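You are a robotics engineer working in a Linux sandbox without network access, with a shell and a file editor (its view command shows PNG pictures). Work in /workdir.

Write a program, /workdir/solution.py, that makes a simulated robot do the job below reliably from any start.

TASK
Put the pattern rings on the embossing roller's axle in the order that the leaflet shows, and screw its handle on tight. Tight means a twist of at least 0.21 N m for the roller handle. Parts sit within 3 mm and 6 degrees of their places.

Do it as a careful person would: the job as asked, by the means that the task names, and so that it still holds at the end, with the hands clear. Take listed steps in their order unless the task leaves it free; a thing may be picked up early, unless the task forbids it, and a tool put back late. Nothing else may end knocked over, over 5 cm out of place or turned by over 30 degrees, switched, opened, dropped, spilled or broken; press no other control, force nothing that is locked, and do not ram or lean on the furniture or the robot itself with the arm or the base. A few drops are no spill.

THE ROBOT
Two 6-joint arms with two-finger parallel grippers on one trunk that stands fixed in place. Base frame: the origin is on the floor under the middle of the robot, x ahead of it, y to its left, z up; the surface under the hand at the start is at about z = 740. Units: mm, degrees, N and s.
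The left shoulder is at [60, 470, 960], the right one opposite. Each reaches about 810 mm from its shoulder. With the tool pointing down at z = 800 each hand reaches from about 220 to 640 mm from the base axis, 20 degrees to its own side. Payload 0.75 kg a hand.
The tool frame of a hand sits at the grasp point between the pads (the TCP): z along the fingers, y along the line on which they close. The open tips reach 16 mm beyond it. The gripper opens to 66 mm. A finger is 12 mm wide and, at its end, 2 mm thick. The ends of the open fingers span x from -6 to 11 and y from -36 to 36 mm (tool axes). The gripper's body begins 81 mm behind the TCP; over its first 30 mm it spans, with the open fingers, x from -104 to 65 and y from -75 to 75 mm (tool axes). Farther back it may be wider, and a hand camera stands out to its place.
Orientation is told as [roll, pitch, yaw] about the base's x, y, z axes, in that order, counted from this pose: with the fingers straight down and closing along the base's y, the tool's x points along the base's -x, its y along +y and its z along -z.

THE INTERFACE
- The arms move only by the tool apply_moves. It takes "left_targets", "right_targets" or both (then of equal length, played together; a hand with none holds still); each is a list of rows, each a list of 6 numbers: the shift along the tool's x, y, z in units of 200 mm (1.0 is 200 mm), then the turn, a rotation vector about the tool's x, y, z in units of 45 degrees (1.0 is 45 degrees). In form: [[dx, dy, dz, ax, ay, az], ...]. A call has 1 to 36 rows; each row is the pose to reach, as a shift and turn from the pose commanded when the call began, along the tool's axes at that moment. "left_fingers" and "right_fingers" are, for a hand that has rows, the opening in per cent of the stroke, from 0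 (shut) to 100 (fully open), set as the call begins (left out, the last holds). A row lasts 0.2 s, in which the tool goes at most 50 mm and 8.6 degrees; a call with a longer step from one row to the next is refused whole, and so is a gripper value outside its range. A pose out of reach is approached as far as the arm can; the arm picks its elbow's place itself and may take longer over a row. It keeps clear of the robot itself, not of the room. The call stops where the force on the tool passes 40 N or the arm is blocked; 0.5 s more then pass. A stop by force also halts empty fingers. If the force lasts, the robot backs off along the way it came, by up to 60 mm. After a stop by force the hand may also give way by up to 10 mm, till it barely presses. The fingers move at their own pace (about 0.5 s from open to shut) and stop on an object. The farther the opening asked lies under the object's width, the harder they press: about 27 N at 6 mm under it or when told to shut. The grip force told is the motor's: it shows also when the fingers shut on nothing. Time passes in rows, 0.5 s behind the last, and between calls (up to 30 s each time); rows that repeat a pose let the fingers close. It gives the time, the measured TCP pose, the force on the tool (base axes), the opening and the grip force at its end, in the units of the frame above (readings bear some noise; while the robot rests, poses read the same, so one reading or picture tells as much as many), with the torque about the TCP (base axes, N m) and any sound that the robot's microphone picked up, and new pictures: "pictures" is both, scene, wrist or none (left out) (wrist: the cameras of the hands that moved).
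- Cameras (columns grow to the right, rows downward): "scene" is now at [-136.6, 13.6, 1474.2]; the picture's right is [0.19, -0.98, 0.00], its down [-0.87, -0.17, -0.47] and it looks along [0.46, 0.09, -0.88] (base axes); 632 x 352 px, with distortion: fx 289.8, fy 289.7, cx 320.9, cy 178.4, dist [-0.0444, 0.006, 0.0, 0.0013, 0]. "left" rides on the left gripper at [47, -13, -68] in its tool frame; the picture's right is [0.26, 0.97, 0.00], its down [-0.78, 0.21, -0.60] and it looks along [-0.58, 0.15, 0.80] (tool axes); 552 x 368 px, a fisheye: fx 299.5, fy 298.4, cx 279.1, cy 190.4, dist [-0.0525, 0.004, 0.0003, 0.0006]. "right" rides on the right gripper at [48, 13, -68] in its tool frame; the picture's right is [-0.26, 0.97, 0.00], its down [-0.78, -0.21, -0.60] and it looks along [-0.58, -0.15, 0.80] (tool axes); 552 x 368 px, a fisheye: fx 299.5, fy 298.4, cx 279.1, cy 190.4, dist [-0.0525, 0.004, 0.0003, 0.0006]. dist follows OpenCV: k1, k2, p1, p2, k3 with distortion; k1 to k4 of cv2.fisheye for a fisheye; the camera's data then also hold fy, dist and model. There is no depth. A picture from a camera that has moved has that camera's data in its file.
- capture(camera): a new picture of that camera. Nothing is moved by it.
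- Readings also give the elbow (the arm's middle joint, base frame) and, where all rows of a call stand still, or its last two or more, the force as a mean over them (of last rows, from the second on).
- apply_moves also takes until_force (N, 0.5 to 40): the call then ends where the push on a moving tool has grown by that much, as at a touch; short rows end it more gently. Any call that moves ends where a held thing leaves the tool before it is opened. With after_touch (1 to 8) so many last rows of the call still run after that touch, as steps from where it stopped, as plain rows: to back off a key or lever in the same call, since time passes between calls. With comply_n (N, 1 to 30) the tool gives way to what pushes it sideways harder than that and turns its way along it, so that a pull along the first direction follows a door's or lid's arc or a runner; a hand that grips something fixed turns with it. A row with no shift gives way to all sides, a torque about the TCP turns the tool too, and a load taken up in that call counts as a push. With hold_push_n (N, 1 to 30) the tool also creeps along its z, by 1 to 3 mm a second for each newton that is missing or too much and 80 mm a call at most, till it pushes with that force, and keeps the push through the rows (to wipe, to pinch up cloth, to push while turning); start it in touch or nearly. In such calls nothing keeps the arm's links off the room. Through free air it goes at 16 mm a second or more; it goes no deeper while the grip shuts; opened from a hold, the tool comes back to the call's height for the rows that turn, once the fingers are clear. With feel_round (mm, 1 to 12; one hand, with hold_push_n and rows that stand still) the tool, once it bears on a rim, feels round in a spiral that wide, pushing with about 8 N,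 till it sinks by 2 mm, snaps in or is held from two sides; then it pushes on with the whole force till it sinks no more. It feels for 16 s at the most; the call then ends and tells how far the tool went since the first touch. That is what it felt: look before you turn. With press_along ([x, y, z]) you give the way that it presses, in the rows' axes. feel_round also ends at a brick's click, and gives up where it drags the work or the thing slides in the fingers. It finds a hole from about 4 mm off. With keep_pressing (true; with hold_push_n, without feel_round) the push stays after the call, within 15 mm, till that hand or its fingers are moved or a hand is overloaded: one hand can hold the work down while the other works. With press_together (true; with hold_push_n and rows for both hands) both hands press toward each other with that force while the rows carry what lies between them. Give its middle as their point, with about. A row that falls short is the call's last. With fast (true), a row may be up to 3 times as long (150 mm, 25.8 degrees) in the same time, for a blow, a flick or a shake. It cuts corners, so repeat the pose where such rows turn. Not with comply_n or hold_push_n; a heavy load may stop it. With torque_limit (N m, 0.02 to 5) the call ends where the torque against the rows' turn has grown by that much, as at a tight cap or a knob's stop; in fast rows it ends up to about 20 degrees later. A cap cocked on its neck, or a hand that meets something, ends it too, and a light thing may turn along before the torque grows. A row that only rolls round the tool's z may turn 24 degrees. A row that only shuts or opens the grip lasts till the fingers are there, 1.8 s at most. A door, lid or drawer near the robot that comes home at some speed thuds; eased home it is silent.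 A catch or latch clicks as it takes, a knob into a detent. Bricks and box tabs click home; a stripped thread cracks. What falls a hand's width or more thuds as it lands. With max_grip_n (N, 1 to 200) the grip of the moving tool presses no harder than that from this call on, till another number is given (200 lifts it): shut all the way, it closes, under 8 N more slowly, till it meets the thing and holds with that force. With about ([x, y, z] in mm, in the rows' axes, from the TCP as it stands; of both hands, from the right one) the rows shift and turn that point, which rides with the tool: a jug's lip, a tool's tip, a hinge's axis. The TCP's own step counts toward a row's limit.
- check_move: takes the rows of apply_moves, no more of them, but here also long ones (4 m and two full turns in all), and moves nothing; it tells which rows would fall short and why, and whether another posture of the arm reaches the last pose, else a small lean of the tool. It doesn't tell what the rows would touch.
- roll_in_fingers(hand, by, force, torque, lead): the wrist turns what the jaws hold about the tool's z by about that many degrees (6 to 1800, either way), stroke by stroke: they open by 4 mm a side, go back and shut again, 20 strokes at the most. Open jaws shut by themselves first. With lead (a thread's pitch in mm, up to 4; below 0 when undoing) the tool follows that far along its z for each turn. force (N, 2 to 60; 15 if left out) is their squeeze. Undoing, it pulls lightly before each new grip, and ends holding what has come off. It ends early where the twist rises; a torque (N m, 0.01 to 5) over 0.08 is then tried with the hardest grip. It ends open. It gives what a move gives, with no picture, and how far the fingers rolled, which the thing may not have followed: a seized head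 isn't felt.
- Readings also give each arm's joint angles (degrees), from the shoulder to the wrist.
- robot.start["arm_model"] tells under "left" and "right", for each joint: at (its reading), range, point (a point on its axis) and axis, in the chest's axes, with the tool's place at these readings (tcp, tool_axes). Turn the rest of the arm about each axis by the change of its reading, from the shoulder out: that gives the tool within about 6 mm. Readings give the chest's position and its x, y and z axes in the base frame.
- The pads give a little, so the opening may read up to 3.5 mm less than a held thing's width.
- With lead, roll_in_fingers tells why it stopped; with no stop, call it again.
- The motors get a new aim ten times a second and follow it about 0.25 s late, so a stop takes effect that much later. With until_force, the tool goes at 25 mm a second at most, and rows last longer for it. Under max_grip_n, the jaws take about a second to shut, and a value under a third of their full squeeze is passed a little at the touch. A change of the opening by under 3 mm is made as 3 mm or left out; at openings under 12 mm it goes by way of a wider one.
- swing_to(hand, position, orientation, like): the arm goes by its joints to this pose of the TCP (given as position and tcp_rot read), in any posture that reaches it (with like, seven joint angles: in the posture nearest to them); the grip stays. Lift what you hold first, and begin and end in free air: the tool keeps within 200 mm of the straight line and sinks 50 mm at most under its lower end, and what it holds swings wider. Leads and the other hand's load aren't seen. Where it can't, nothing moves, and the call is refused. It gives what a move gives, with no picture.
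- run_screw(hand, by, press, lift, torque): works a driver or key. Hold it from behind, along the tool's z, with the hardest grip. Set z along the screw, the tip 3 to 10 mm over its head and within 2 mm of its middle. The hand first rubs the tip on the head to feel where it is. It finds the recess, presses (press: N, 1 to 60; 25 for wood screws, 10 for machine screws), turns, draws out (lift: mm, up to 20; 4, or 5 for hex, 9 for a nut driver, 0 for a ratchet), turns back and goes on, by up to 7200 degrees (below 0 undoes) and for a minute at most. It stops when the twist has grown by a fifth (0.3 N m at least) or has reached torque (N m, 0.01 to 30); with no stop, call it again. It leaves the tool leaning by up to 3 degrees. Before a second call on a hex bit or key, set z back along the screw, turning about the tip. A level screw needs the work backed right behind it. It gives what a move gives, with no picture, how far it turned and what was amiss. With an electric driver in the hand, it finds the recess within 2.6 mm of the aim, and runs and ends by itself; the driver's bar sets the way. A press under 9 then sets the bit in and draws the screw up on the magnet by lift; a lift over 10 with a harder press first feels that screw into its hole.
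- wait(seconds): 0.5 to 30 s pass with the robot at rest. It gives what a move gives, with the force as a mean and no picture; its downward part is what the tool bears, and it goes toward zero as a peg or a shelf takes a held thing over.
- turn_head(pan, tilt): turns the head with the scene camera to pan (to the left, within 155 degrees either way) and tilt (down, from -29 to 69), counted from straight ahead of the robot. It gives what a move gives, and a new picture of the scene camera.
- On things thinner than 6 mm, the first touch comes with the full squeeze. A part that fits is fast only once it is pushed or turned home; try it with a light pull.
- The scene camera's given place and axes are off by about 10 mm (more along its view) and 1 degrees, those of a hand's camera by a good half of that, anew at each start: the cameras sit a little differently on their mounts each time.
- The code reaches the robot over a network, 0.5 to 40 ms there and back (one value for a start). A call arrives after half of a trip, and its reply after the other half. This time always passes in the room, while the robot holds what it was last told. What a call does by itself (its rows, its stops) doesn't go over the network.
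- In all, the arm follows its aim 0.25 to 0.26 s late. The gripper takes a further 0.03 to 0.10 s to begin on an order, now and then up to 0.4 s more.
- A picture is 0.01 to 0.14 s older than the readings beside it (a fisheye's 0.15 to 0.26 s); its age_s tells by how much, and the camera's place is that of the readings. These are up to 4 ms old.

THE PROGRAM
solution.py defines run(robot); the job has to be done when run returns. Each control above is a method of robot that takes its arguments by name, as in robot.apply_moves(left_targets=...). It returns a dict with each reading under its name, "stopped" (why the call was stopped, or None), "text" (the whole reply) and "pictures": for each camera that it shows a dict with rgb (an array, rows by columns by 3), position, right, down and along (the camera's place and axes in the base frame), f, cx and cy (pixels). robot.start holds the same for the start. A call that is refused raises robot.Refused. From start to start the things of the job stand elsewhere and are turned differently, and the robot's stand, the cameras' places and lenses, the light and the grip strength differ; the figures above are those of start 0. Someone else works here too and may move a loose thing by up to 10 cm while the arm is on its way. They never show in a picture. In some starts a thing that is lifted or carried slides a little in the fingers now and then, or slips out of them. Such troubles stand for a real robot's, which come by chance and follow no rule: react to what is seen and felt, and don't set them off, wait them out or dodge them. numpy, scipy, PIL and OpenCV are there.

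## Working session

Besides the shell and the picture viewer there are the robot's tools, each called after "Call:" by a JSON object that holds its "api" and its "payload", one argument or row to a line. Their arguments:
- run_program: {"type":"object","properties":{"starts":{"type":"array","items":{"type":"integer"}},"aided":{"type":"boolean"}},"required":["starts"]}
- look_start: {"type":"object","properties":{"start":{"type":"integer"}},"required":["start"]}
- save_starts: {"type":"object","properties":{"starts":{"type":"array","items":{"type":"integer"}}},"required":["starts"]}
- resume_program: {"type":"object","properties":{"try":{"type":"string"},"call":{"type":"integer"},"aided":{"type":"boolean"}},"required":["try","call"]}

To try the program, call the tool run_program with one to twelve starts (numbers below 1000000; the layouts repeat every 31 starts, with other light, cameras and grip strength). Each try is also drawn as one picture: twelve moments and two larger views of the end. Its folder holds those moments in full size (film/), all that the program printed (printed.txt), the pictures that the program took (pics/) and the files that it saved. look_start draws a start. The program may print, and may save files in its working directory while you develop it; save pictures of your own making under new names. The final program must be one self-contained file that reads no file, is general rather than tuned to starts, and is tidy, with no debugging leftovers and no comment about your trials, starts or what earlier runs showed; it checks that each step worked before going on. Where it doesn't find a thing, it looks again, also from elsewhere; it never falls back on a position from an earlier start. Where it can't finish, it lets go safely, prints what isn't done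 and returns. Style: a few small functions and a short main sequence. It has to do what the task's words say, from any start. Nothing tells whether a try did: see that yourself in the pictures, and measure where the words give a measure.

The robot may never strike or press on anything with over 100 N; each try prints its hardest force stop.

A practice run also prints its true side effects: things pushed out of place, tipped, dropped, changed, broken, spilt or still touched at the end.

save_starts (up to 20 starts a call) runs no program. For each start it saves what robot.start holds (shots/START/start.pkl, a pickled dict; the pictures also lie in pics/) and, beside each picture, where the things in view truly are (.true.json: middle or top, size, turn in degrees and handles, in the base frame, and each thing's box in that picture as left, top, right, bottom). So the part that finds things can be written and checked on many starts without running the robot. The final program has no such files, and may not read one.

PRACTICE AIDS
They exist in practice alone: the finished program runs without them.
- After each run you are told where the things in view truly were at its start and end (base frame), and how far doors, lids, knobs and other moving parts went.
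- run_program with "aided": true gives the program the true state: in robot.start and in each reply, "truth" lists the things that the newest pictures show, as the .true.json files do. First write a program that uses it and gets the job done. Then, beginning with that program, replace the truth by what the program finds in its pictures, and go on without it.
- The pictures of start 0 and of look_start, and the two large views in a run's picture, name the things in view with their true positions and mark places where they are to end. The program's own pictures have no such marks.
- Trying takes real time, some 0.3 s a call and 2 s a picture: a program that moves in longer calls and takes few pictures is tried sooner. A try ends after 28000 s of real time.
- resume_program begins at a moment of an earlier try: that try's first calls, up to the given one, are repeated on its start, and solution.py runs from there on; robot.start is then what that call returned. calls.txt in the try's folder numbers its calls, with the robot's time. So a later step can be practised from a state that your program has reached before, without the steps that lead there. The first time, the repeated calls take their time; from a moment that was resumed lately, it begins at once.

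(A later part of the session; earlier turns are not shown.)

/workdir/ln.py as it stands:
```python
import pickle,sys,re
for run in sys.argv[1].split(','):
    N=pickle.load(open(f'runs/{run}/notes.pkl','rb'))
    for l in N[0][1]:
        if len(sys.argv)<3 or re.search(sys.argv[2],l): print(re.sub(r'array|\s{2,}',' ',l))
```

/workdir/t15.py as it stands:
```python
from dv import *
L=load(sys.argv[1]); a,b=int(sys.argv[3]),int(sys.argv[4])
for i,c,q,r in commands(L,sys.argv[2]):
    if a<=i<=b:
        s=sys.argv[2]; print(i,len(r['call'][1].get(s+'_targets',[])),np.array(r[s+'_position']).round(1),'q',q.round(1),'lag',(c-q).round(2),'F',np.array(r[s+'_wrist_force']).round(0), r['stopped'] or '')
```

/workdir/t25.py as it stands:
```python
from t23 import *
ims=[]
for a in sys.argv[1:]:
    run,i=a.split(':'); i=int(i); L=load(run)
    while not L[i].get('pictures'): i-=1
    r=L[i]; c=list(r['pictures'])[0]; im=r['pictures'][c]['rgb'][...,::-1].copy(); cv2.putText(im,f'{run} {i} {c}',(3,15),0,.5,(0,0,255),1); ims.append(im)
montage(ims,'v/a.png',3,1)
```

Call:
{"api": "run_program", "payload": {
  "starts": [87,88,90,91,92,157,116,117,120,97,96,94]
}}

```text
start 87: the program ran to its end; ended at 770 s after 415 calls; force stops 0; side effects: none; picture: runs/038_start87/film.png
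truly, at the start (base frame, mm): guide ring middle [324.0, 205.0, 744.0], turned -169.0 degrees; spacer ring middle [459.0, -286.0, 745.0], turned -51.0 degrees; fluted ring middle [490.0, 123.0, 744.0], turned 128.0 degrees; ribbed ring middle [509.0, -76.0, 747.0], turned -97.0 degrees; beaded ring middle [271.0, 113.0, 745.0], turned -171.0 degrees; quilted ring middle [289.0, -75.0, 751.0], turned 6.0 degrees; beaded ring middle [437.0, -196.0, 745.0], turned -179.0 degrees; ribbed ring middle [414.0, 131.0, 747.0], turned 89.0 degrees; fluted ring middle [250.0, -229.0, 744.0], turned -23.0 degrees; spacer ring middle [289.0, 38.0, 745.0], turned -4.0 degrees; guide ring middle [364.0, -116.0, 744.0], turned 11.0 degrees; roller handle middle [529.0, -172.0, 754.0], turned -58.0 degrees; roller axle middle [440.0, 10.0, 845.0], turned -90.0 degrees; pink macaron box inner wall middle [362.0, -388.0, 741.0], turned to 0.0 degrees (shut 90.0, open 0.0); pink macaron box wall top middle [362.0, -415.0, 741.0], turned to -0.0 degrees (shut 90.0, open 0.0); pink macaron box front wall middle [362.0, -443.0, 741.0], turned to -0.0 degrees (shut 90.0, open 0.0)
truly, at the end (base frame, mm): guide ring middle [440.0, 10.0, 925.0], turned -156.0 degrees; spacer ring middle [440.0, 10.0, 916.0], turned -6.0 degrees; fluted ring middle [440.0, 10.0, 825.0], turned 115.0 degrees; ribbed ring middle [440.0, 10.0, 837.0], turned -87.0 degrees; beaded ring middle [440.0, 10.0, 850.0], turned 150.0 degrees; quilted ring middle [440.0, 10.0, 866.0], turned 31.0 degrees; beaded ring middle [440.0, 10.0, 882.0], turned -145.0 degrees; ribbed ring middle [440.0, 10.0, 894.0], turned 101.0 degrees; fluted ring middle [440.0, 10.0, 906.0], turned -75.0 degrees; guide ring middle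 [440.0, 11.0, 806.0], turned 23.0 degrees; roller handle middle [440.0, 10.0, 957.0], turned -155.0 degrees; heart topper middle [344.0, 485.0, 796.0], turned -90.0 degrees; sugar rose middle [292.0, 460.0, 781.0], turned -90.0 degrees; short pillar middle [396.0, 460.0, 796.0], turned -90.0 degrees; sugar rose middle [292.0, 510.0, 781.0], turned -90.0 degrees; short pillar middle [396.0, 510.0, 796.0], turned -90.0 degrees
truly, parts that move: pink macaron box inner wall turns from 90 (shut) to 0 (open) degrees: 0 at the start, 0 to 0 on the way, 0 at the end; pink macaron box wall top turns from 90 (shut) to 0 (open) degrees: -0 at the start, -0 to -0 on the way, -0 at the end; pink macaron box front wall turns from 90 (shut) to 0 (open) degrees: -0 at the start, -0 to -0 on the way, -0 at the end; pink macaron box right front ear turns from 90 (shut) to 0 (open) degrees: -0 at the start, -0 to -0 on the way, -0 at the end; pink macaron box left front ear turns from 90 (shut) to 0 (open) degrees: -0 at the start, -0 to -0 on the way, -0 at the end
[405] The rings are on the axle and the handle is tight.

start 88: the program ran to its end; ended at 852 s after 447 calls; force stops 0; side effects: none; picture: runs/038_start88/film.png
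truly, at the start (base frame, mm): guide ring middle [366.0, 187.0, 744.0], turned 129.0 degrees; spacer ring middle [581.0, 71.0, 745.0], turned 92.0 degrees; fluted ring middle [523.0, -170.0, 744.0], turned -70.0 degrees; ribbed ring middle [371.0, -326.0, 747.0], turned 151.0 degrees; beaded ring middle [617.0, -16.0, 745.0], turned -148.0 degrees; quilted ring middle [619.0, -122.0, 751.0], turned 15.0 degrees; beaded ring middle [538.0, -283.0, 745.0], turned -50.0 degrees; ribbed ring middle [371.0, -98.0, 747.0], turned -154.0 degrees; fluted ring middle [624.0, -218.0, 744.0], turned -97.0 degrees; spacer ring middle [580.0, 201.0, 745.0], turned -159.0 degrees; guide ring middle [390.0, 48.0, 744.0], turned -21.0 degrees; roller handle middle [431.0, -201.0, 754.0], turned -128.0 degrees; roller axle middle [540.0, -40.0, 845.0], turned -90.0 degrees; sugar rose middle [392.0, 410.0, 781.0], turned -90.0 degrees; heart topper middle [444.0, 435.0, 796.0], turned -90.0 degrees; short pillar middle [496.0, 410.0, 796.0], turned -90.0 degrees
truly, at the end (base frame, mm): guide ring middle [540.0, -40.0, 925.0], turned 117.0 degrees; fluted ring middle [539.0, -40.0, 906.0], turned -65.0 degrees; ribbed ring middle [539.0, -40.0, 894.0], turned 145.0 degrees; beaded ring middle [539.0, -40.0, 882.0], turned -149.0 degrees; quilted ring middle [539.0, -40.0, 866.0], turned 23.0 degrees; beaded ring middle [539.0, -40.0, 850.0], turned -13.0 degrees; ribbed ring middle [540.0, -40.0, 837.0], turned -146.0 degrees; fluted ring middle [540.0, -40.0, 825.0], turned -82.0 degrees; spacer ring middle [540.0, -40.0, 916.0], turned -162.0 degrees; guide ring middle [540.0, -41.0, 806.0], turned -49.0 degrees; roller handle middle [540.0, -40.0, 957.0], turned 166.0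 degrees; sugar rose middle [392.0, 410.0, 781.0], turned -90.0 degrees; sugar rose middle [392.0, 460.0, 781.0], turned -90.0 degrees; heart topper middle [444.0, 435.0, 796.0], turned -90.0 degrees; sugar rose middle [392.0, 510.0, 781.0], turned -90.0 degrees; sugar rose middle [392.0, 560.0, 781.0], turned -90.0 degrees
truly, parts that move: pink macaron box right front ear turns from 90 (shut) to 0 (open) degrees: -0 at the start, -0 to -0 on the way, -0 at the end; pink macaron box inner wall turns from 90 (shut) to 0 (open) degrees: 0 at the start, 0 to 0 on the way, 0 at the end; pink macaron box wall top turns from 90 (shut) to 0 (open) degrees: -0 at the start, -0 to -0 on the way, -0 at the end; pink macaron box front wall turns from 90 (shut) to 0 (open) degrees: -0 at the start, -0 to -0 on the way, -0 at the end; pink macaron box left front ear turns from 90 (shut) to 0 (open) degrees: -0 at the start, -0 to -0 on the way, -0 at the end
[437] The rings are on the axle and the handle is tight.

start 90: the program ran to its end; ended at 802 s after 442 calls; force stops 0; side effects: none; picture: runs/038_start90/film.png
truly, at the start (base frame, mm): guide ring middle [335.0, -62.0, 744.0], turned 180.0 degrees; spacer ring middle [517.0, 9.0, 745.0], turned 84.0 degrees; fluted ring middle [250.0, 113.0, 744.0], turned 84.0 degrees; ribbed ring middle [332.0, -263.0, 747.0], turned -98.0 degrees; beaded ring middle [522.0, 179.0, 745.0], turned 82.0 degrees; quilted ring middle [439.0, 134.0, 751.0], turned 109.0 degrees; beaded ring middle [323.0, -158.0, 745.0], turned -91.0 degrees; ribbed ring middle [316.0, 221.0, 747.0], turned 46.0 degrees; fluted ring middle [345.0, 27.0, 744.0], turned -31.0 degrees; spacer ring middle [342.0,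 119.0, 745.0], turned -134.0 degrees; guide ring middle [445.0, -80.0, 744.0], turned -65.0 degrees; roller handle middle [407.0, -208.0, 754.0], turned 113.0 degrees; roller axle middle [440.0, 10.0, 845.0], turned -90.0 degrees; pink macaron box inner wall middle [362.0, -388.0, 741.0], turned to 0.0 degrees (shut 90.0, open 0.0); pink macaron box wall top middle [362.0, -415.0, 741.0], turned to -0.0 degrees (shut 90.0, open 0.0); pink macaron box front wall middle [362.0, -443.0, 741.0], turned to -0.0 degrees (shut 90.0, open 0.0)
truly, at the end (base frame, mm): guide ring middle [439.0, 10.0, 806.0], turned -169.0 degrees; spacer ring middle [440.0, 10.0, 916.0], turned 89.0 degrees; fluted ring middle [440.0, 10.0, 906.0], turned 30.0 degrees; ribbed ring middle [440.0, 10.0, 894.0], turned -67.0 degrees; beaded ring middle [439.0, 10.0, 882.0], turned 60.0 degrees; quilted ring middle [440.0, 9.0, 866.0], turned 117.0 degrees; beaded ring middle [439.0, 10.0, 850.0], turned -77.0 degrees; ribbed ring middle [440.0, 9.0, 837.0], turned 56.0 degrees; fluted ring middle [440.0, 10.0, 825.0], turned -6.0 degrees; spacer ring middle [439.0, 10.0, 816.0], turned -148.0 degrees; guide ring middle [440.0, 10.0, 925.0], turned -84.0 degrees; roller handle middle [440.0, 10.0, 957.0], turned 176.0 degrees; heart topper middle [344.0, 485.0, 796.0], turned -90.0 degrees; sugar rose middle [292.0, 460.0, 781.0], turned -90.0 degrees; short pillar middle [396.0, 460.0, 796.0], turned -90.0 degrees; sugar rose middle [292.0, 510.0, 781.0], turned -90.0 degrees
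truly, parts that move: pink macaron box inner wall turns from 90 (shut) to 0 (open) degrees: 0 at the start, 0 to 0 on the way, 0 at the end; pink macaron box wall top turns from 90 (shut) to 0 (open) degrees: -0 at the start, -0 to -0 on the way, -0 at the end; pink macaron box front wall turns from 90 (shut) to 0 (open) degrees: -0 at the start, -0 to -0 on the way, -0 at the end; pink macaron box right front ear turns from 90 (shut) to 0 (open) degrees: -0 at the start, -0 to -0 on the way, -0 at the end; pink macaron box left front ear turns from 90 (shut) to 0 (open) degrees: -0 at the start, -0 to -0 on the way, -0 at the end
[432] The rings are on the axle and the handle is tight.

start 91: the program ran to its end; ended at 771 s after 417 calls; force stops 0; side effects: none; picture: runs/038_start91/film.png
truly, at the start (base frame, mm): guide ring middle [398.0, 182.0, 744.0], turned -7.0 degrees; spacer ring middle [448.0, -132.0, 745.0], turned 110.0 degrees; fluted ring middle [309.0, 154.0, 744.0], turned -129.0 degrees; ribbed ring middle [364.0, -67.0, 747.0], turned 63.0 degrees; beaded ring middle [294.0, 22.0, 745.0], turned -133.0 degrees; quilted ring middle [520.0, 148.0, 751.0], turned 107.0 degrees; beaded ring middle [292.0, -287.0, 745.0], turned 35.0 degrees; ribbed ring middle [536.0, 227.0, 747.0], turned -122.0 degrees; fluted ring middle [376.0, -318.0, 744.0], turned -91.0 degrees; spacer ring middle [444.0, 81.0, 745.0], turned -26.0 degrees; guide ring middle [342.0, -179.0, 744.0], turned 115.0 degrees; roller handle middle [524.0, -307.0, 754.0], turned 19.0 degrees; roller axle middle [440.0, -40.0, 845.0], turned -90.0 degrees; sugar rose middle [292.0, 410.0, 781.0], turned -90.0 degrees; short pillar middle [396.0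, 410.0, 796.0], turned -90.0 degrees; heart topper middle [344.0, 435.0, 796.0], turned -90.0 degrees
truly, at the end (base frame, mm): guide ring middle [440.0, -40.0, 925.0], turned -1.0 degrees; fluted ring middle [440.0, -40.0, 825.0], turned -149.0 degrees; ribbed ring middle [440.0, -40.0, 837.0], turned 58.0 degrees; beaded ring middle [440.0, -40.0, 850.0], turned -105.0 degrees; quilted ring middle [440.0, -40.0, 866.0], turned 88.0 degrees; beaded ring middle [440.0, -40.0, 882.0], turned 63.0 degrees; ribbed ring middle [440.0, -40.0, 894.0], turned -130.0 degrees; fluted ring middle [440.0, -40.0, 906.0], turned -49.0 degrees; spacer ring middle [440.0, -40.0, 916.0], turned -35.0 degrees; guide ring middle [440.0, -40.0, 806.0], turned 127.0 degrees; roller handle middle [440.0, -40.0, 957.0], turned -161.0 degrees; heart topper middle [344.0, 435.0, 796.0], turned -90.0 degrees; sugar rose middle [292.0, 410.0, 781.0], turned -90.0 degrees; sugar rose middle [292.0, 460.0, 781.0], turned -90.0 degrees; short pillar middle [396.0, 410.0, 796.0], turned -90.0 degrees; short pillar middle [396.0, 460.0, 796.0], turned -90.0 degrees
truly, parts that move: pink macaron box inner wall turns from 90 (shut) to 0 (open) degrees: 0 at the start, 0 to 0 on the way, 0 at the end; pink macaron box wall top turns from 90 (shut) to 0 (open) degrees: -0 at the start, -0 to -0 on the way, -0 at the end; pink macaron box right front ear turns from 90 (shut) to 0 (open) degrees: -0 at the start, -0 to -0 on the way, -0 at the end; pink macaron box front wall turns from 90 (shut) to 0 (open) degrees: -0 at the start, -0 to -0 on the way, -0 at the end; pink macaron box left front ear turns from 90 (shut) to 0 (open) degrees: -0 at the start, -0 to -0 on the way, -0 at the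 end
[407] The rings are on the axle and the handle is tight.

start 92: the program ran to its end; ended at 956 s after 489 calls; force stops 0; side effects: none; picture: runs/038_start92/film.png
truly, at the start (base frame, mm): guide ring middle [551.0, 27.0, 744.0], turned 96.0 degrees; spacer ring middle [388.0, -45.0, 745.0], turned -164.0 degrees; fluted ring middle [286.0, 92.0, 744.0], turned -21.0 degrees; ribbed ring middle [459.0, -209.0, 747.0], turned 39.0 degrees; beaded ring middle [414.0, 228.0, 745.0], turned 144.0 degrees; quilted ring middle [572.0, 112.0, 751.0], turned -101.0 degrees; beaded ring middle [365.0, -227.0, 745.0], turned -171.0 degrees; ribbed ring middle [317.0, 240.0, 747.0], turned 97.0 degrees; fluted ring middle [482.0, 149.0, 744.0], turned -95.0 degrees; spacer ring middle [389.0, 72.0, 745.0], turned 108.0 degrees; guide ring middle [570.0, -145.0, 744.0], turned -91.0 degrees; roller handle middle [478.0, -116.0, 754.0], turned 59.0 degrees; pink macaron box inner wall middle [412.0, -388.0, 741.0], turned to 0.0 degrees (shut 90.0, open 0.0); roller axle middle [490.0, 10.0, 845.0], turned -90.0 degrees; pink macaron box wall top middle [412.0, -415.0, 741.0], turned to -0.0 degrees (shut 90.0, open 0.0); pink macaron box right front ear middle [317.0, -441.0, 741.0], turned to -0.0 degrees (shut 90.0, open 0.0)
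truly, at the end (base frame, mm): guide ring middle [490.0, 10.0, 925.0], turned 175.0 degrees; fluted ring middle [490.0, 10.0, 906.0], turned -53.0 degrees; ribbed ring middle [490.0, 10.0, 837.0], turned 73.0 degrees; beaded ring middle [490.0, 10.0, 850.0], turned 150.0 degrees; quilted ring middle [491.0, 10.0, 866.0], turned -43.0 degrees; beaded ring middle [491.0, 10.0, 882.0], turned -144.0 degrees; ribbed ring middle [490.0, 10.0, 894.0], turned 71.0 degrees; fluted ring middle [491.0, 10.0, 825.0], turned -86.0 degrees; spacer ring middle [490.0, 10.0, 916.0], turned 92.0 degrees; guide ring middle [490.0, 11.0, 806.0], turned -77.0 degrees; roller handle middle [490.0, 10.0, 957.0], turned -153.0 degrees; sugar rose middle [342.0, 460.0, 781.0], turned -90.0 degrees; heart topper middle [394.0, 485.0, 796.0], turned -90.0 degrees; sugar rose middle [342.0, 510.0, 781.0], turned -90.0 degrees; short pillar middle [446.0, 460.0, 796.0], turned -90.0 degrees; short pillar middle [446.0, 510.0, 796.0], turned -90.0 degrees
truly, parts that move: pink macaron box inner wall turns from 90 (shut) to 0 (open) degrees: 0 at the start, 0 to 0 on the way, 0 at the end; pink macaron box wall top turns from 90 (shut) to 0 (open) degrees: -0 at the start, -0 to -0 on the way, -0 at the end; pink macaron box right front ear turns from 90 (shut) to 0 (open) degrees: -0 at the start, -0 to -0 on the way, -0 at the end; pink macaron box front wall turns from 90 (shut) to 0 (open) degrees: -0 at the start, -0 to -0 on the way, -0 at the end; pink macaron box left front ear turns from 90 (shut) to 0 (open) degrees: -0 at the start, -0 to -0 on the way, -0 at the end
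[190] Trying again: the hand met something on its way down
[479] The rings are on the axle and the handle is tight.

start 157: the program ran to its end; ended at 839 s after 466 calls; force stops 0; side effects: none; picture: runs/038_start157/film.png
truly, at the start (base frame, mm): guide ring middle [335.0, 230.0, 744.0], turned 3.0 degrees; spacer ring middle [454.0, 26.0, 745.0], turned -38.0 degrees; fluted ring middle [612.0, 33.0, 744.0], turned 95.0 degrees; ribbed ring middle [328.0, 71.0, 747.0], turned -81.0 degrees; beaded ring middle [587.0, 265.0, 745.0], turned -21.0 degrees; quilted ring middle [569.0, 164.0, 751.0], turned -80.0 degrees; beaded ring middle [594.0, -84.0, 745.0], turned 64.0 degrees; ribbed ring middle [496.0, 250.0, 747.0], turned 166.0 degrees; fluted ring middle [414.0, 147.0, 744.0], turned -162.0 degrees; spacer ring middle [463.0, -92.0, 745.0], turned -27.0 degrees; guide ring middle [701.0, -226.0, 744.0], turned 16.0 degrees; roller handle middle [377.0, -175.0, 754.0], turned -10.0 degrees; roller axle middle [540.0, 60.0, 845.0], turned -90.0 degrees; pink macaron box inner wall middle [462.0, -338.0, 741.0], turned to 0.0 degrees (shut 90.0, open 0.0); pink macaron box wall top middle [462.0, -365.0, 741.0], turned to -0.0 degrees (shut 90.0, open 0.0); pink macaron box right front ear middle [366.0, -391.0, 741.0], turned to -0.0 degrees (shut 90.0, open 0.0)
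truly, at the end (base frame, mm): guide ring middle [540.0, 60.0, 806.0], turned 27.0 degrees; spacer ring middle [540.0, 60.0, 916.0], turned -23.0 degrees; fluted ring middle [540.0, 60.0, 825.0], turned 94.0 degrees; ribbed ring middle [540.0, 60.0, 894.0], turned -47.0 degrees; beaded ring middle [540.0, 60.0, 850.0], turned -42.0 degrees; quilted ring middle [540.0, 60.0, 866.0], turned -82.0 degrees; beaded ring middle [540.0, 60.0, 882.0], turned 94.0 degrees; ribbed ring middle [541.0, 60.0, 837.0], turned 180.0 degrees; fluted ring middle [540.0, 60.0, 906.0], turned -142.0 degrees; guide ring middle [540.0, 60.0, 925.0], turned 54.0 degrees; roller handle middle [540.0, 60.0, 957.0], turned 112.0 degrees; sugar rose middle [392.0, 510.0, 781.0], turned -90.0 degrees; heart topper middle [444.0, 535.0, 796.0], turned -90.0 degrees; pink macaron box right front ear middle [366.0, -391.0, 741.0], turned to -0.0 degrees (shut 90.0, open 0.0); sugar rose middle [392.0, 560.0, 781.0], turned -90.0 degrees; pink macaron box right side middle [366.0, -493.0, 741.0], turned to -0.0 degrees (shut 90.0, open 0.0)
truly, parts that move: pink macaron box inner wall turns from 90 (shut) to 0 (open) degrees: 0 at the start, 0 to 0 on the way, 0 at the end; pink macaron box wall top turns from 90 (shut) to 0 (open) degrees: -0 at the start, -0 to -0 on the way, -0 at the end; pink macaron box right front ear turns from 90 (shut) to 0 (open) degrees: -0 at the start, -0 to -0 on the way, -0 at the end; pink macaron box right side turns from 90 (shut) to 0 (open) degrees: -0 at the start, -0 to -0 on the way, -0 at the end; pink macaron box front wall turns from 90 (shut) to 0 (open) degrees: -0 at the start, -0 to -0 on the way, -0 at the end; pink macaron box left front ear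 turns from 90 (shut) to 0 (open) degrees: -0 at the start, -0 to -0 on the way, -0 at the end
[456] The rings are on the axle and the handle is tight.

start 116: the program ran to its end; ended at 797 s after 439 calls; force stops 0; side effects: none; picture: runs/038_start116/film.png
truly, at the start (base frame, mm): guide ring middle [337.0, 195.0, 744.0], turned 1.0 degrees; spacer ring middle [308.0, 74.0, 745.0], turned 164.0 degrees; fluted ring middle [245.0, -10.0, 744.0], turned 120.0 degrees; ribbed ring middle [411.0, -213.0, 747.0], turned -16.0 degrees; beaded ring middle [553.0, 255.0, 745.0], turned -156.0 degrees; quilted ring middle [345.0, -9.0, 751.0], turned -28.0 degrees; beaded ring middle [232.0, 107.0, 745.0], turned -23.0 degrees; ribbed ring middle [473.0, 115.0, 747.0], turned 100.0 degrees; fluted ring middle [456.0, -79.0, 744.0], turned -161.0 degrees; spacer ring middle [509.0, 15.0, 745.0], turned 109.0 degrees; guide ring middle [316.0, -217.0, 744.0], turned -74.0 degrees; roller handle middle [456.0, -283.0, 754.0], turned -22.0 degrees; roller axle middle [440.0, 10.0, 845.0], turned -90.0 degrees; long pillar middle [448.0, 460.0, 802.0], turned -90.0 degrees; short pillar middle [396.0, 460.0, 796.0], turned -90.0 degrees; heart topper middle [344.0, 485.0, 796.0], turned -90.0 degrees
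truly, at the end (base frame, mm): guide ring middle [440.0, 10.0, 806.0], turned 15.0 degrees; fluted ring middle [440.0, 10.0, 906.0], turned -173.0 degrees; ribbed ring middle [440.0, 10.0, 894.0], turned 17.0 degrees; beaded ring middle [440.0, 10.0, 850.0], turned -164.0 degrees; quilted ring middle [440.0, 10.0, 866.0], turned -21.0 degrees; beaded ring middle [440.0, 11.0, 882.0], turned -96.0 degrees; ribbed ring middle [440.0, 10.0, 837.0], turned 89.0 degrees; fluted ring middle [440.0, 10.0, 825.0], turned -174.0 degrees; spacer ring middle [440.0, 10.0, 916.0], turned 127.0 degrees; guide ring middle [440.0, 11.0, 925.0], turned -53.0 degrees; roller handle middle [440.0, 10.0, 957.0], turned -156.0 degrees; heart topper middle [344.0, 485.0, 796.0], turned -90.0 degrees; sugar rose middle [292.0, 460.0, 781.0], turned -90.0 degrees; short pillar middle [396.0, 460.0, 796.0], turned -90.0 degrees; sugar rose middle [292.0, 510.0, 781.0], turned -90.0 degrees; short pillar middle [396.0, 510.0, 796.0], turned -90.0 degrees
truly, parts that move: pink macaron box right front ear turns from 90 (shut) to 0 (open) degrees: -0 at the start, -0 to -0 on the way, -0 at the end; pink macaron box inner wall turns from 90 (shut) to 0 (open) degrees: 0 at the start, 0 to 0 on the way, 0 at the end; pink macaron box wall top turns from 90 (shut) to 0 (open) degrees: -0 at the start, -0 to -0 on the way, -0 at the end; pink macaron box front wall turns from 90 (shut) to 0 (open) degrees: -0 at the start, -0 to -0 on the way, -0 at the end; pink macaron box left front ear turns from 90 (shut) to 0 (open) degrees: -0 at the start, -0 to -0 on the way, -0 at the end
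[429] The rings are on the axle and the handle is tight.

start 117: the program ran to its end; ended at 913 s after 489 calls; force stops 0; side effects: none; picture: runs/038_start117/film.png
truly, at the start (base frame, mm): guide ring middle [326.0, 142.0, 744.0], turned -78.0 degrees; spacer ring middle [251.0, 137.0, 745.0], turned 72.0 degrees; fluted ring middle [591.0, 224.0, 744.0], turned 86.0 degrees; ribbed ring middle [365.0, -300.0, 747.0], turned 38.0 degrees; beaded ring middle [499.0, -46.0, 745.0], turned -104.0 degrees; quilted ring middle [295.0, -27.0, 751.0], turned 157.0 degrees; beaded ring middle [374.0, -4.0, 745.0], turned 20.0 degrees; ribbed ring middle [433.0, 95.0, 747.0], turned -103.0 degrees; fluted ring middle [359.0, -105.0, 744.0], turned 99.0 degrees; spacer ring middle [475.0, -160.0, 745.0], turned 35.0 degrees; guide ring middle [269.0, -227.0, 744.0], turned 129.0 degrees; roller handle middle [545.0, -208.0, 754.0], turned 175.0 degrees; roller axle middle [440.0, -40.0, 845.0], turned -90.0 degrees; pink macaron box inner wall middle [362.0, -438.0, 741.0], turned to 0.0 degrees (shut 90.0, open 0.0); pink macaron box wall top middle [362.0, -465.0, 741.0], turned to -0.0 degrees (shut 90.0, open 0.0); pink macaron box front wall middle [362.0, -493.0, 741.0], turned to -0.0 degrees (shut 90.0, open 0.0)
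truly, at the end (base frame, mm): guide ring middle [440.0, -40.0, 806.0], turned -97.0 degrees; fluted ring middle [440.0, -40.0, 906.0], turned 65.0 degrees; ribbed ring middle [440.0, -40.0, 894.0], turned 75.0 degrees; beaded ring middle [440.0, -40.0, 882.0], turned -139.0 degrees; quilted ring middle [440.0, -40.0, 866.0], turned 46.0 degrees; beaded ring middle [440.0, -40.0, 850.0], turned 20.0 degrees; ribbed ring middle [440.0, -40.0, 837.0], turned -94.0 degrees; fluted ring middle [440.0, -40.0, 825.0], turned 106.0 degrees; guide ring middle [439.0, -40.0, 925.0], turned 84.0 degrees; roller handle middle [440.0, -40.0, 957.0], turned 173.0 degrees; heart topper middle [344.0, 435.0, 796.0], turned -90.0 degrees; sugar rose middle [292.0, 410.0, 781.0], turned -90.0 degrees; sugar rose middle [292.0, 460.0, 781.0], turned -90.0 degrees; short pillar middle [396.0, 410.0, 796.0], turned -90.0 degrees; short pillar middle [396.0, 460.0, 796.0], turned -90.0 degrees; sugar rose middle [292.0, 510.0, 781.0], turned -90.0 degrees
truly, parts that move: pink macaron box inner wall turns from 90 (shut) to 0 (open) degrees: 0 at the start, 0 to 0 on the way, 0 at the end; pink macaron box wall top turns from 90 (shut) to 0 (open) degrees: -0 at the start, -0 to -0 on the way, -0 at the end; pink macaron box front wall turns from 90 (shut) to 0 (open) degrees: -0 at the start, -0 to -0 on the way, -0 at the end; pink macaron box right front ear turns from 90 (shut) to 0 (open) degrees: -0 at the start, -0 to -0 on the way, -0 at the end; pink macaron box left front ear turns from 90 (shut) to 0 (open) degrees: -0 at the start, -0 to -0 on the way, -0 at the end
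[194] Trying again: the left hand was stopped: stopped in row 5 (left hand): the held thing left the tool; the commanded pose is now the measured one
[479] The rings are on the axle and the handle is tight.

start 120: the program ran to its end; ended at 849 s after 449 calls; force stops 0; side effects: none; picture: runs/038_start120/film.png
truly, at the start (base frame, mm): guide ring middle [332.0, -79.0, 744.0], turned 12.0 degrees; spacer ring middle [276.0, 65.0, 745.0], turned -167.0 degrees; fluted ring middle [249.0, -172.0, 744.0], turned 11.0 degrees; ribbed ring middle [319.0, -310.0, 747.0], turned 131.0 degrees; beaded ring middle [465.0, 186.0, 745.0], turned 72.0 degrees; quilted ring middle [359.0, 49.0, 751.0], turned -142.0 degrees; beaded ring middle [355.0, -223.0, 745.0], turned -80.0 degrees; ribbed ring middle [376.0, 138.0, 747.0], turned -126.0 degrees; fluted ring middle [540.0, -287.0, 744.0], turned 3.0 degrees; spacer ring middle [263.0, 156.0, 745.0], turned -143.0 degrees; guide ring middle [427.0, -307.0, 744.0], turned -170.0 degrees; roller handle middle [528.0, -60.0, 754.0], turned 50.0 degrees; roller axle middle [440.0, -40.0, 845.0], turned -90.0 degrees; pink macaron box inner wall middle [362.0, -438.0, 741.0], turned to 0.0 degrees (shut 90.0, open 0.0); pink macaron box wall top middle [362.0, -465.0, 741.0], turned to -0.0 degrees (shut 90.0, open 0.0); pink macaron box left front ear middle [458.0, -491.0, 741.0], turned to -0.0 degrees (shut 90.0, open 0.0)
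truly, at the end (base frame, mm): guide ring middle [440.0, -41.0, 806.0], turned 20.0 degrees; spacer ring middle [441.0, -40.0, 816.0], turned 151.0 degrees; fluted ring middle [440.0, -40.0, 906.0], turned 68.0 degrees; ribbed ring middle [440.0, -40.0, 894.0], turned 164.0 degrees; beaded ring middle [440.0, -40.0, 882.0], turned 71.0 degrees; quilted ring middle [440.0, -40.0, 866.0], turned -157.0 degrees; beaded ring middle [440.0, -40.0, 850.0], turned -55.0 degrees; ribbed ring middle [440.0, -40.0, 837.0], turned -142.0 degrees; fluted ring middle [440.0, -40.0, 825.0], turned 48.0 degrees; guide ring middle [440.0, -40.0, 925.0], turned -128.0 degrees; roller handle middle [440.0, -40.0, 957.0], turned -167.0 degrees; heart topper middle [344.0, 435.0, 796.0], turned -90.0 degrees; sugar rose middle [292.0, 410.0, 781.0], turned -90.0 degrees; sugar rose middle [292.0, 460.0, 781.0], turned -90.0 degrees; short pillar middle [396.0, 410.0, 796.0], turned -90.0 degrees; short pillar middle [396.0, 460.0, 796.0], turned -90.0 degrees
truly, parts that move: pink macaron box inner wall turns from 90 (shut) to 0 (open) degrees: 0 at the start, 0 to 0 on the way, 0 at the end; pink macaron box wall top turns from 90 (shut) to 0 (open) degrees: -0 at the start, -0 to -0 on the way, -0 at the end; pink macaron box left front ear turns from 90 (shut) to 0 (open) degrees: -0 at the start, -0 to -0 on the way, -0 at the end; pink macaron box right front ear turns from 90 (shut) to 0 (open) degrees: -0 at the start, -0 to -0 on the way, -0 at the end; pink macaron box front wall turns from 90 (shut) to 0 (open) degrees: -0 at the start, -0 to -0 on the way, -0 at the end
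[439] The rings are on the axle and the handle is tight.

start 97: the program ran to its end; ended at 897 s after 468 calls; force stops 0; side effects: none; picture: runs/038_start97/film.png
truly, at the start (base frame, mm): guide ring middle [563.0, -79.0, 744.0], turned 81.0 degrees; spacer ring middle [303.0, -8.0, 745.0], turned -176.0 degrees; fluted ring middle [375.0, -239.0, 744.0], turned -5.0 degrees; ribbed ring middle [283.0, -246.0, 747.0], turned 29.0 degrees; beaded ring middle [460.0, 65.0, 745.0], turned 17.0 degrees; quilted ring middle [433.0, -154.0, 751.0], turned -119.0 degrees; beaded ring middle [364.0, -323.0, 745.0], turned -99.0 degrees; ribbed ring middle [312.0, -147.0, 747.0], turned -140.0 degrees; fluted ring middle [418.0, -68.0, 744.0], turned -11.0 degrees; spacer ring middle [372.0, 65.0, 745.0], turned 99.0 degrees; guide ring middle [478.0, -303.0, 744.0], turned -76.0 degrees; roller handle middle [577.0, -231.0, 754.0], turned -49.0 degrees; roller axle middle [490.0, -90.0, 845.0], turned -90.0 degrees; pink macaron box inner wall middle [412.0, -488.0, 741.0], turned to 0.0 degrees (shut 90.0, open 0.0); pink macaron box wall top middle [412.0, -515.0, 741.0], turned to -0.0 degrees (shut 90.0, open 0.0); pink macaron box front wall middle [412.0, -543.0, 741.0], turned to -0.0 degrees (shut 90.0, open 0.0)
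truly, at the end (base frame, mm): guide ring middle [490.0, -90.0, 925.0], turned 57.0 degrees; spacer ring middle [490.0, -90.0, 916.0], turned 140.0 degrees; fluted ring middle [490.0, -90.0, 906.0], turned 21.0 degrees; ribbed ring middle [490.0, -90.0, 894.0], turned -16.0 degrees; beaded ring middle [490.0, -90.0, 850.0], turned -1.0 degrees; quilted ring middle [490.0, -90.0, 866.0], turned -100.0 degrees; beaded ring middle [490.0, -90.0, 882.0], turned -105.0 degrees; ribbed ring middle [490.0, -90.0, 837.0], turned -132.0 degrees; fluted ring middle [490.0, -90.0, 825.0], turned 0.0 degrees; spacer ring middle [490.0, -90.0, 816.0], turned 80.0 degrees; guide ring middle [490.0, -91.0, 806.0], turned -37.0 degrees; roller handle middle [490.0, -90.0, 957.0], turned 167.0 degrees; heart topper middle [394.0, 385.0, 796.0], turned -90.0 degrees; sugar rose middle [342.0, 410.0, 781.0], turned -90.0 degrees; sugar rose middle [342.0, 360.0, 781.0], turned -90.0 degrees; sugar rose middle [342.0, 460.0, 781.0], turned -90.0 degrees
truly, parts that move: pink macaron box inner wall turns from 90 (shut) to 0 (open) degrees: 0 at the start, 0 to 0 on the way, 0 at the end; pink macaron box wall top turns from 90 (shut) to 0 (open) degrees: -0 at the start, -0 to -0 on the way, -0 at the end; pink macaron box front wall turns from 90 (shut) to 0 (open) degrees: -0 at the start, -0 to -0 on the way, -0 at the end; pink macaron box right front ear turns from 90 (shut) to 0 (open) degrees: -0 at the start, -0 to -0 on the way, -0 at the end; pink macaron box left front ear turns from 90 (shut) to 0 (open) degrees: -0 at the start, -0 to -0 on the way, -0 at the end
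[277] Trying again: the grey part is not where it was
[458] The rings are on the axle and the handle is tight.

start 96: the program ran to its end; ended at 937 s after 490 calls; force stops 0; side effects: none; picture: runs/038_start96/film.png
truly, at the start (base frame, mm): guide ring middle [406.0, 77.0, 744.0], turned -64.0 degrees; spacer ring middle [526.0, -304.0, 745.0], turned 147.0 degrees; fluted ring middle [570.0, -19.0, 744.0], turned -58.0 degrees; ribbed ring middle [328.0, -126.0, 747.0], turned -105.0 degrees; beaded ring middle [511.0, 196.0, 745.0], turned 87.0 degrees; quilted ring middle [428.0, 204.0, 751.0], turned -71.0 degrees; beaded ring middle [449.0, -229.0, 745.0], turned 13.0 degrees; ribbed ring middle [307.0, 21.0, 747.0], turned -63.0 degrees; fluted ring middle [424.0, -22.0, 744.0], turned -139.0 degrees; spacer ring middle [580.0, 198.0, 745.0], turned -168.0 degrees; guide ring middle [572.0, 122.0, 744.0], turned -78.0 degrees; roller handle middle [531.0, -121.0, 754.0], turned -32.0 degrees; roller axle middle [490.0, 10.0, 845.0], turned -90.0 degrees; pink macaron box inner wall middle [412.0, -388.0, 741.0], turned to 0.0 degrees (shut 90.0, open 0.0); pink macaron box wall top middle [412.0, -415.0, 741.0], turned to -0.0 degrees (shut 90.0, open 0.0); pink macaron box right front ear middle [316.0, -441.0, 741.0], turned to -0.0 degrees (shut 90.0, open 0.0)
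truly, at the end (base frame, mm): guide ring middle [490.0, 10.0, 806.0], turned -73.0 degrees; spacer ring middle [490.0, 10.0, 916.0], turned -167.0 degrees; fluted ring middle [490.0, 10.0, 825.0], turned -50.0 degrees; ribbed ring middle [490.0, 10.0, 837.0], turned -87.0 degrees; beaded ring middle [490.0, 10.0, 850.0], turned 90.0 degrees; quilted ring middle [490.0, 10.0, 866.0], turned -60.0 degrees; beaded ring middle [490.0, 10.0, 882.0], turned 48.0 degrees; ribbed ring middle [490.0, 10.0, 894.0], turned -30.0 degrees; fluted ring middle [490.0, 10.0, 906.0], turned -134.0 degrees; guide ring middle [490.0, 9.0, 925.0], turned -91.0 degrees; roller handle middle [490.0, 10.0, 957.0], turned 118.0 degrees; sugar rose middle [342.0, 460.0, 781.0], turned -90.0 degrees; heart topper middle [394.0, 485.0, 796.0], turned -90.0 degrees; sugar rose middle [342.0, 510.0, 781.0], turned -90.0 degrees; short pillar middle [446.0, 460.0, 796.0], turned -90.0 degrees; sugar rose middle [342.0, 560.0, 781.0], turned -90.0 degrees
truly, parts that move: pink macaron box inner wall turns from 90 (shut) to 0 (open) degrees: 0 at the start, 0 to 0 on the way, 0 at the end; pink macaron box wall top turns from 90 (shut) to 0 (open) degrees: -0 at the start, -0 to -0 on the way, -0 at the end; pink macaron box right front ear turns from 90 (shut) to 0 (open) degrees: -0 at the start, -0 to -0 on the way, -0 at the end; pink macaron box front wall turns from 90 (shut) to 0 (open) degrees: -0 at the start, -0 to -0 on the way, -0 at the end; pink macaron box left front ear turns from 90 (shut) to 0 (open) degrees: -0 at the start, -0 to -0 on the way, -0 at the end
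[327] Trying again: the handle does not show between the fingers
[480] The rings are on the axle and the handle is tight.

start 94: the program ran to its end; ended at 783 s after 422 calls; force stops 0; side effects: none; picture: runs/038_start94/film.png
truly, at the start (base frame, mm): guide ring middle [397.0, 52.0, 744.0], turned 86.0 degrees; spacer ring middle [524.0, -198.0, 745.0], turned 78.0 degrees; fluted ring middle [457.0, 247.0, 744.0], turned -3.0 degrees; ribbed ring middle [335.0, -78.0, 747.0], turned 36.0 degrees; beaded ring middle [372.0, 238.0, 745.0], turned 40.0 degrees; quilted ring middle [580.0, 112.0, 751.0], turned -149.0 degrees; beaded ring middle [431.0, -158.0, 745.0], turned 76.0 degrees; ribbed ring middle [450.0, -61.0, 747.0], turned 92.0 degrees; fluted ring middle [324.0, -234.0, 744.0], turned -6.0 degrees; spacer ring middle [321.0, 162.0, 745.0], turned 138.0 degrees; guide ring middle [542.0, -118.0, 744.0], turned -53.0 degrees; roller handle middle [445.0, -249.0, 754.0], turned 165.0 degrees; roller axle middle [490.0, 10.0, 845.0], turned -90.0 degrees; pink macaron box inner wall middle [412.0, -388.0, 741.0], turned to 0.0 degrees (shut 90.0, open 0.0); pink macaron box wall top middle [412.0, -415.0, 741.0], turned to -0.0 degrees (shut 90.0, open 0.0); pink macaron box front wall middle [412.0, -443.0, 741.0], turned to -0.0 degrees (shut 90.0, open 0.0)
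truly, at the end (base frame, mm): guide ring middle [490.0, 10.0, 806.0], turned 77.0 degrees; spacer ring middle [491.0, 10.0, 916.0], turned 115.0 degrees; fluted ring middle [490.0, 10.0, 825.0], turned -2.0 degrees; ribbed ring middle [491.0, 10.0, 837.0], turned 53.0 degrees; beaded ring middle [490.0, 10.0, 882.0], turned 49.0 degrees; quilted ring middle [490.0, 9.0, 866.0], turned -161.0 degrees; beaded ring middle [490.0, 9.0, 850.0], turned 104.0 degrees; ribbed ring middle [491.0, 10.0, 894.0], turned 93.0 degrees; fluted ring middle [490.0, 10.0, 906.0], turned 19.0 degrees; spacer ring middle [491.0, 10.0, 816.0], turned 119.0 degrees; guide ring middle [490.0, 10.0, 925.0], turned -33.0 degrees; roller handle middle [490.0, 10.0, 957.0], turned -154.0 degrees; sugar rose middle [342.0, 460.0, 781.0], turned -90.0 degrees; heart topper middle [394.0, 485.0, 796.0], turned -90.0 degrees; sugar rose middle [342.0, 510.0, 781.0], turned -90.0 degrees; short pillar middle [446.0, 460.0, 796.0], turned -90.0 degrees
truly, parts that move: pink macaron box inner wall turns from 90 (shut) to 0 (open) degrees: 0 at the start, 0 to 0 on the way, 0 at the end; pink macaron box wall top turns from 90 (shut) to 0 (open) degrees: -0 at the start, -0 to -0 on the way, -0 at the end; pink macaron box front wall turns from 90 (shut) to 0 (open) degrees: -0 at the start, -0 to -0 on the way, -0 at the end; pink macaron box right front ear turns from 90 (shut) to 0 (open) degrees: -0 at the start, -0 to -0 on the way, -0 at the end; pink macaron box left front ear turns from 90 (shut) to 0 (open) degrees: -0 at the start, -0 to -0 on the way, -0 at the end
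[412] The rings are on the axle and the handle is tight.
```

```bash
cd /workdir; for a in "92 150 235" "117 170 250" "97 262 330" "96 310 400"; do set -- $a; echo == $1; python3 ln.py 038_start$1 | awk -v a=$2 -v b=$3 '{s=$1; gsub(/[\[\]]/,"",s); split(s,p,"-"); if (p[1]>=a && p[1]<=b) print}' | cut -c1-190; done
```

```text
== 92
[151-151] ring_at ('pink', ( ([-0.01, -0.01, -0.47]),  ([-0.63, -0.37]), 0.58, 'pink'))
[151-151] on_stack True
[152-163] pick_up ('blue', 'left', True, -8.0, 'lean', 35, 'shift',  ([-2.33, 1.22]), 'w', 47.9)
[166-166] ring_at ('blue', ( ([-0.6 , -0.72, 0.34]),  ([0.3 , 0.02]), 0.71, 'blue'))
[166-166] axle_in (1,  ([0.06, 0.07]))
[166-169] dab ('blue',  ([0., 0., 0.]), -10.6)
[177-177] ring_at ('blue', ( ([ 0.13, 0.14, -0.17]),  ([-0.3 , 0.01]), 0.63, 'blue'))
[177-177] on_stack True
[190] Trying again: the hand met something on its way down
[230-230] ring_at ('green', ( ([ -0.1 , 0. , -28.54]),  ([-8.43, 1.24]), 0.4, 'blue'))
[232-232] ring_at ('green', ( ([ 0. , 0.04, -21.95]),  ([ 0.74, -0.95]), 0.58, 'blue'))
[234-234] ring_at ('green', ( ([ -0.09, 0.08, -27.77]),  ([-8.01, 7. ]), 0.41, 'blue'))
[227-234] on_stack False
[235-247] pick_up ('green', 'left', True, -7.1, 'lean', 35, 'shift',  ([0.49, 0.75]), 'w', 46.9)
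== 117
[171-171] ring_at ('blue', ( ([1.08, 0.45, 0.45]),  ([0.04, 0.54]), 0.72, 'blue'))
[171-171] axle_in (1,  ([-0.06, -0.06]))
[171-175] dab ('blue',  ([0., 0., 0.]), -11.2)
[183-183] ring_at ('blue', ( ([-0.09, -0.16, -0.04]),  ([ 0.03, -0.44]), 0.61, 'blue'))
[183-183] on_stack True
[184-193] pick_up ('green', 'left', True, -8.3, 'lean', 30, 'shift',  ([0.58, 0.78]), 'w', 46.1)
[194] Trying again: the left hand was stopped: stopped in row 5 (left hand): the held thing left the tool; the commanded pose is now the measured one
[232-232] ring_at ('green', ( ([ 0.01, -0.11, -27.51]),  ([ -3.56, -12.26]), 0.49, 'blue'))
[234-234] ring_at ('green', ( ([ -0. , -0.09, -22.92]),  ([0.42, 0.72]), 0.75, 'blue'))
[236-236] ring_at ('green', ( ([ -0.08, -0.08, -27.89]),  ([-8.74, -8.16]), 0.5, 'blue'))
[230-236] on_stack False
[237-245] pick_up ('green', 'right', True, -6.2, 'lean', 40, 'shift',  ([1.61, 0.44]), 'w', 45.5)
[248-248] ring_at ('green', ( ([ 1.58, -0.61, -0.16]),  ([-0.94, -0.71]), 0.52, 'green'))
[248-248] axle_in (1,  ([-0.19, 0.14]))
[248-250] dab ('green',  ([0., 0., 0.]), -9.2)
== 97
[265-265] ring_at ('black', ( ([ 0.63, -1.39, 0.51]),  ([ 0.35, -0.26]), 0.77, 'black'))
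[265-265] axle_in (1,  ([-0.13, 0.18]))
[265-267] dab ('black',  ([0., 0., 0.]), -9.8)
[272-272] ring_at ('black', ( ([-0.13, 0.14, -0.57]),  ([0.46, 0.3 ]), 0.74, 'black'))
[272-272] on_stack True
[277] Trying again: the grey part is not where it was
[316-316] ring_at ('grey', None)
[318-318] ring_at ('grey', ( ([ -0. , 0.16, -22.29]),  ([-1.59, -6.32]), 0.4, 'yellow'))
[320-320] ring_at ('grey', None)
[314-320] on_stack False
[330-330] axle_in (3,  ([-1.54, -1.26]))
[330-338] pick_up ('grey', 'left', True, -7.6, 'lean', 45, 'shift',  ([ 0.47, -1.01]), 'w', 54.4)
== 96
[327] Trying again: the handle does not show between the fingers
[333-340] set_down ('handle',  ([297.5 , 70. , 753.81]))
[375-384] pick_up ('handle', 'left', True, -9.0, 'lean', 0, 'shift',  ([0.05, 0.98]), 'w', 24.8)
[390-390] handle_at ( ([ 1.57, 0.5 , -0.22]),  ([0.01, 0.39, 0. ]), 0.78)
[398-398] axle_in (3,  ([-0.5 , 0.96]))
[398-398] handle_at ( ([1.43, 0.5 , 0.38]),  ([ 0.02, 0.65, -0. ]), 0.75)
[398-404] dab ('handle',  ([0., 0., 0.]), -6.2)
```

```bash
cd /workdir; python3 t15.py 038_start92 left 178 191; python3 t15.py 038_start92 right 178 191;  python3 t25.py 038_start92:189 038_start92:240 038_start117:193 038_start97:276 038_start96:326 038_start96:389; python3 ln.py 038_start96 "handle" | head -3; grep -n "" runs/038_start97/calls.txt | sed -n 270,278p
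```

```text
178 6 [ 456.9   45.8 1007.5] q [45.8 20.9 79.6  5.1 41.6 -5.4] lag [-0.1  -1.7  -1.47  0.02  0.46  0.08] F [ 0. -1. -4.] 
179 15 [ 556.4  122.8 1001.9] q [ 23.1  52.6  25.4  38.5  92.3 -79.8] lag [-0.13 -0.98 -0.46  0.48 -0.15 -0.49] F [-11.   4.  -2.] 
180 9 [578.7 115.6 804.9] q [ 23.2  64.7  39.5  40.1  70.8 -95.3] lag [ 0.13 -0.62 -0.47  0.62 -0.57 -0.37] F [-12.   6.   2.] 
181 1 [578.8 115.5 804.9] q [ 23.2  64.7  39.4  40.1  70.8 -95.3] lag [ 0.13 -0.67 -0.37  0.64 -0.61 -0.4 ] F [-12.   5.   2.] 
182 2 [577.5 114.8 798.2] q [ 23.2  65.1  40.   40.8  70.1 -95.8] lag [-0.17 -0.9   0.03  0.39 -0.22 -0.23] F [ 5. -2.  1.] 
183 2 [580.2 115.1 804.1] q [ 23.   64.8  39.6  40.9  70.3 -96.1] lag [-0.04 -2.68 -0.51  0.23  0.09  0.11] F [ 1. -0. -5.] 
184 2 [577.6 116.4 803.1] q [ 23.   64.4  40.6  40.8  70.3 -95.9] lag [ 0.28 -2.25 -0.53 -0.06  0.06  0.18] F [-1.  0. -3.] 
185 6 [580.5 116.1 774.4] q [ 23.1  67.9  39.1  40.9  68.2 -97.5] lag [ 0.25 -0.41 -0.95  0.41 -0.19  0.19] F [-11.   5.   2.] 
186 2 [578.2 116.8 767.9] q [ 23.   68.1  40.1  41.6  67.6 -97.7] lag [ 0.38 -0.42 -1.12 -0.13  0.42  0.68] F [-8.  3.  2.] 
187 2 [581.2 114.5 776. ] q [ 23.2  68.1  38.4  41.   68.4 -96.8] lag [ 0.29 -0.37 -0.65  0.   -0.1  -0.03] F [-11.   5.   2.] 
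188 2 [578.3 115.3 769.3] q [ 23.2  68.3  39.2  41.2  68.1 -97.7] lag [ 0.28 -0.62 -0.1   0.16 -0.19  0.25] F [ 1. -1.  2.] 
189 2 [581.3 112.9 779.9] q [ 23.3  67.9  38.1  41.1  68.8 -96.9] lag [ 0.22 -2.25  0.15  0.25 -0.44 -0.09] F [-3.  1. -2.] 
190 1 [581.8 112.1 781.4] q [ 23.3  67.8  37.9  40.9  68.7 -96.5] lag [ 0.13 -2.16  0.29  0.4  -0.39 -0.42] F [-6.  2. -1.] 
191 11 [ 547.5  126.3 1041.1] q [ 23.2  49.5  23.9  38.4  94.7 -78. ] lag [-0.06 -2.96  1.19  0.44 -0.6  -0.44] F [14. -6.  2.] 
[309-322] pick_up ('handle', 'right', True, -9.0, 'lean', 0, 'shift',  ([2.73, 0.55]), 'w', 24.8)
[327] Trying again: the handle does not show between the fingers
[333-340] set_down ('handle',  ([297.5 , 70. , 753.81]))
270:270 434.8 s apply_moves
271:271 435.5 s apply_moves
272:272 435.6 s check_move
273:273 436.9 s apply_moves
274:274 440.1 s apply_moves
275:275 442.6 s apply_moves
276:276 443.4 s apply_moves
277:277 444.5 s apply_moves
278:278 445.5 s apply_moves
```

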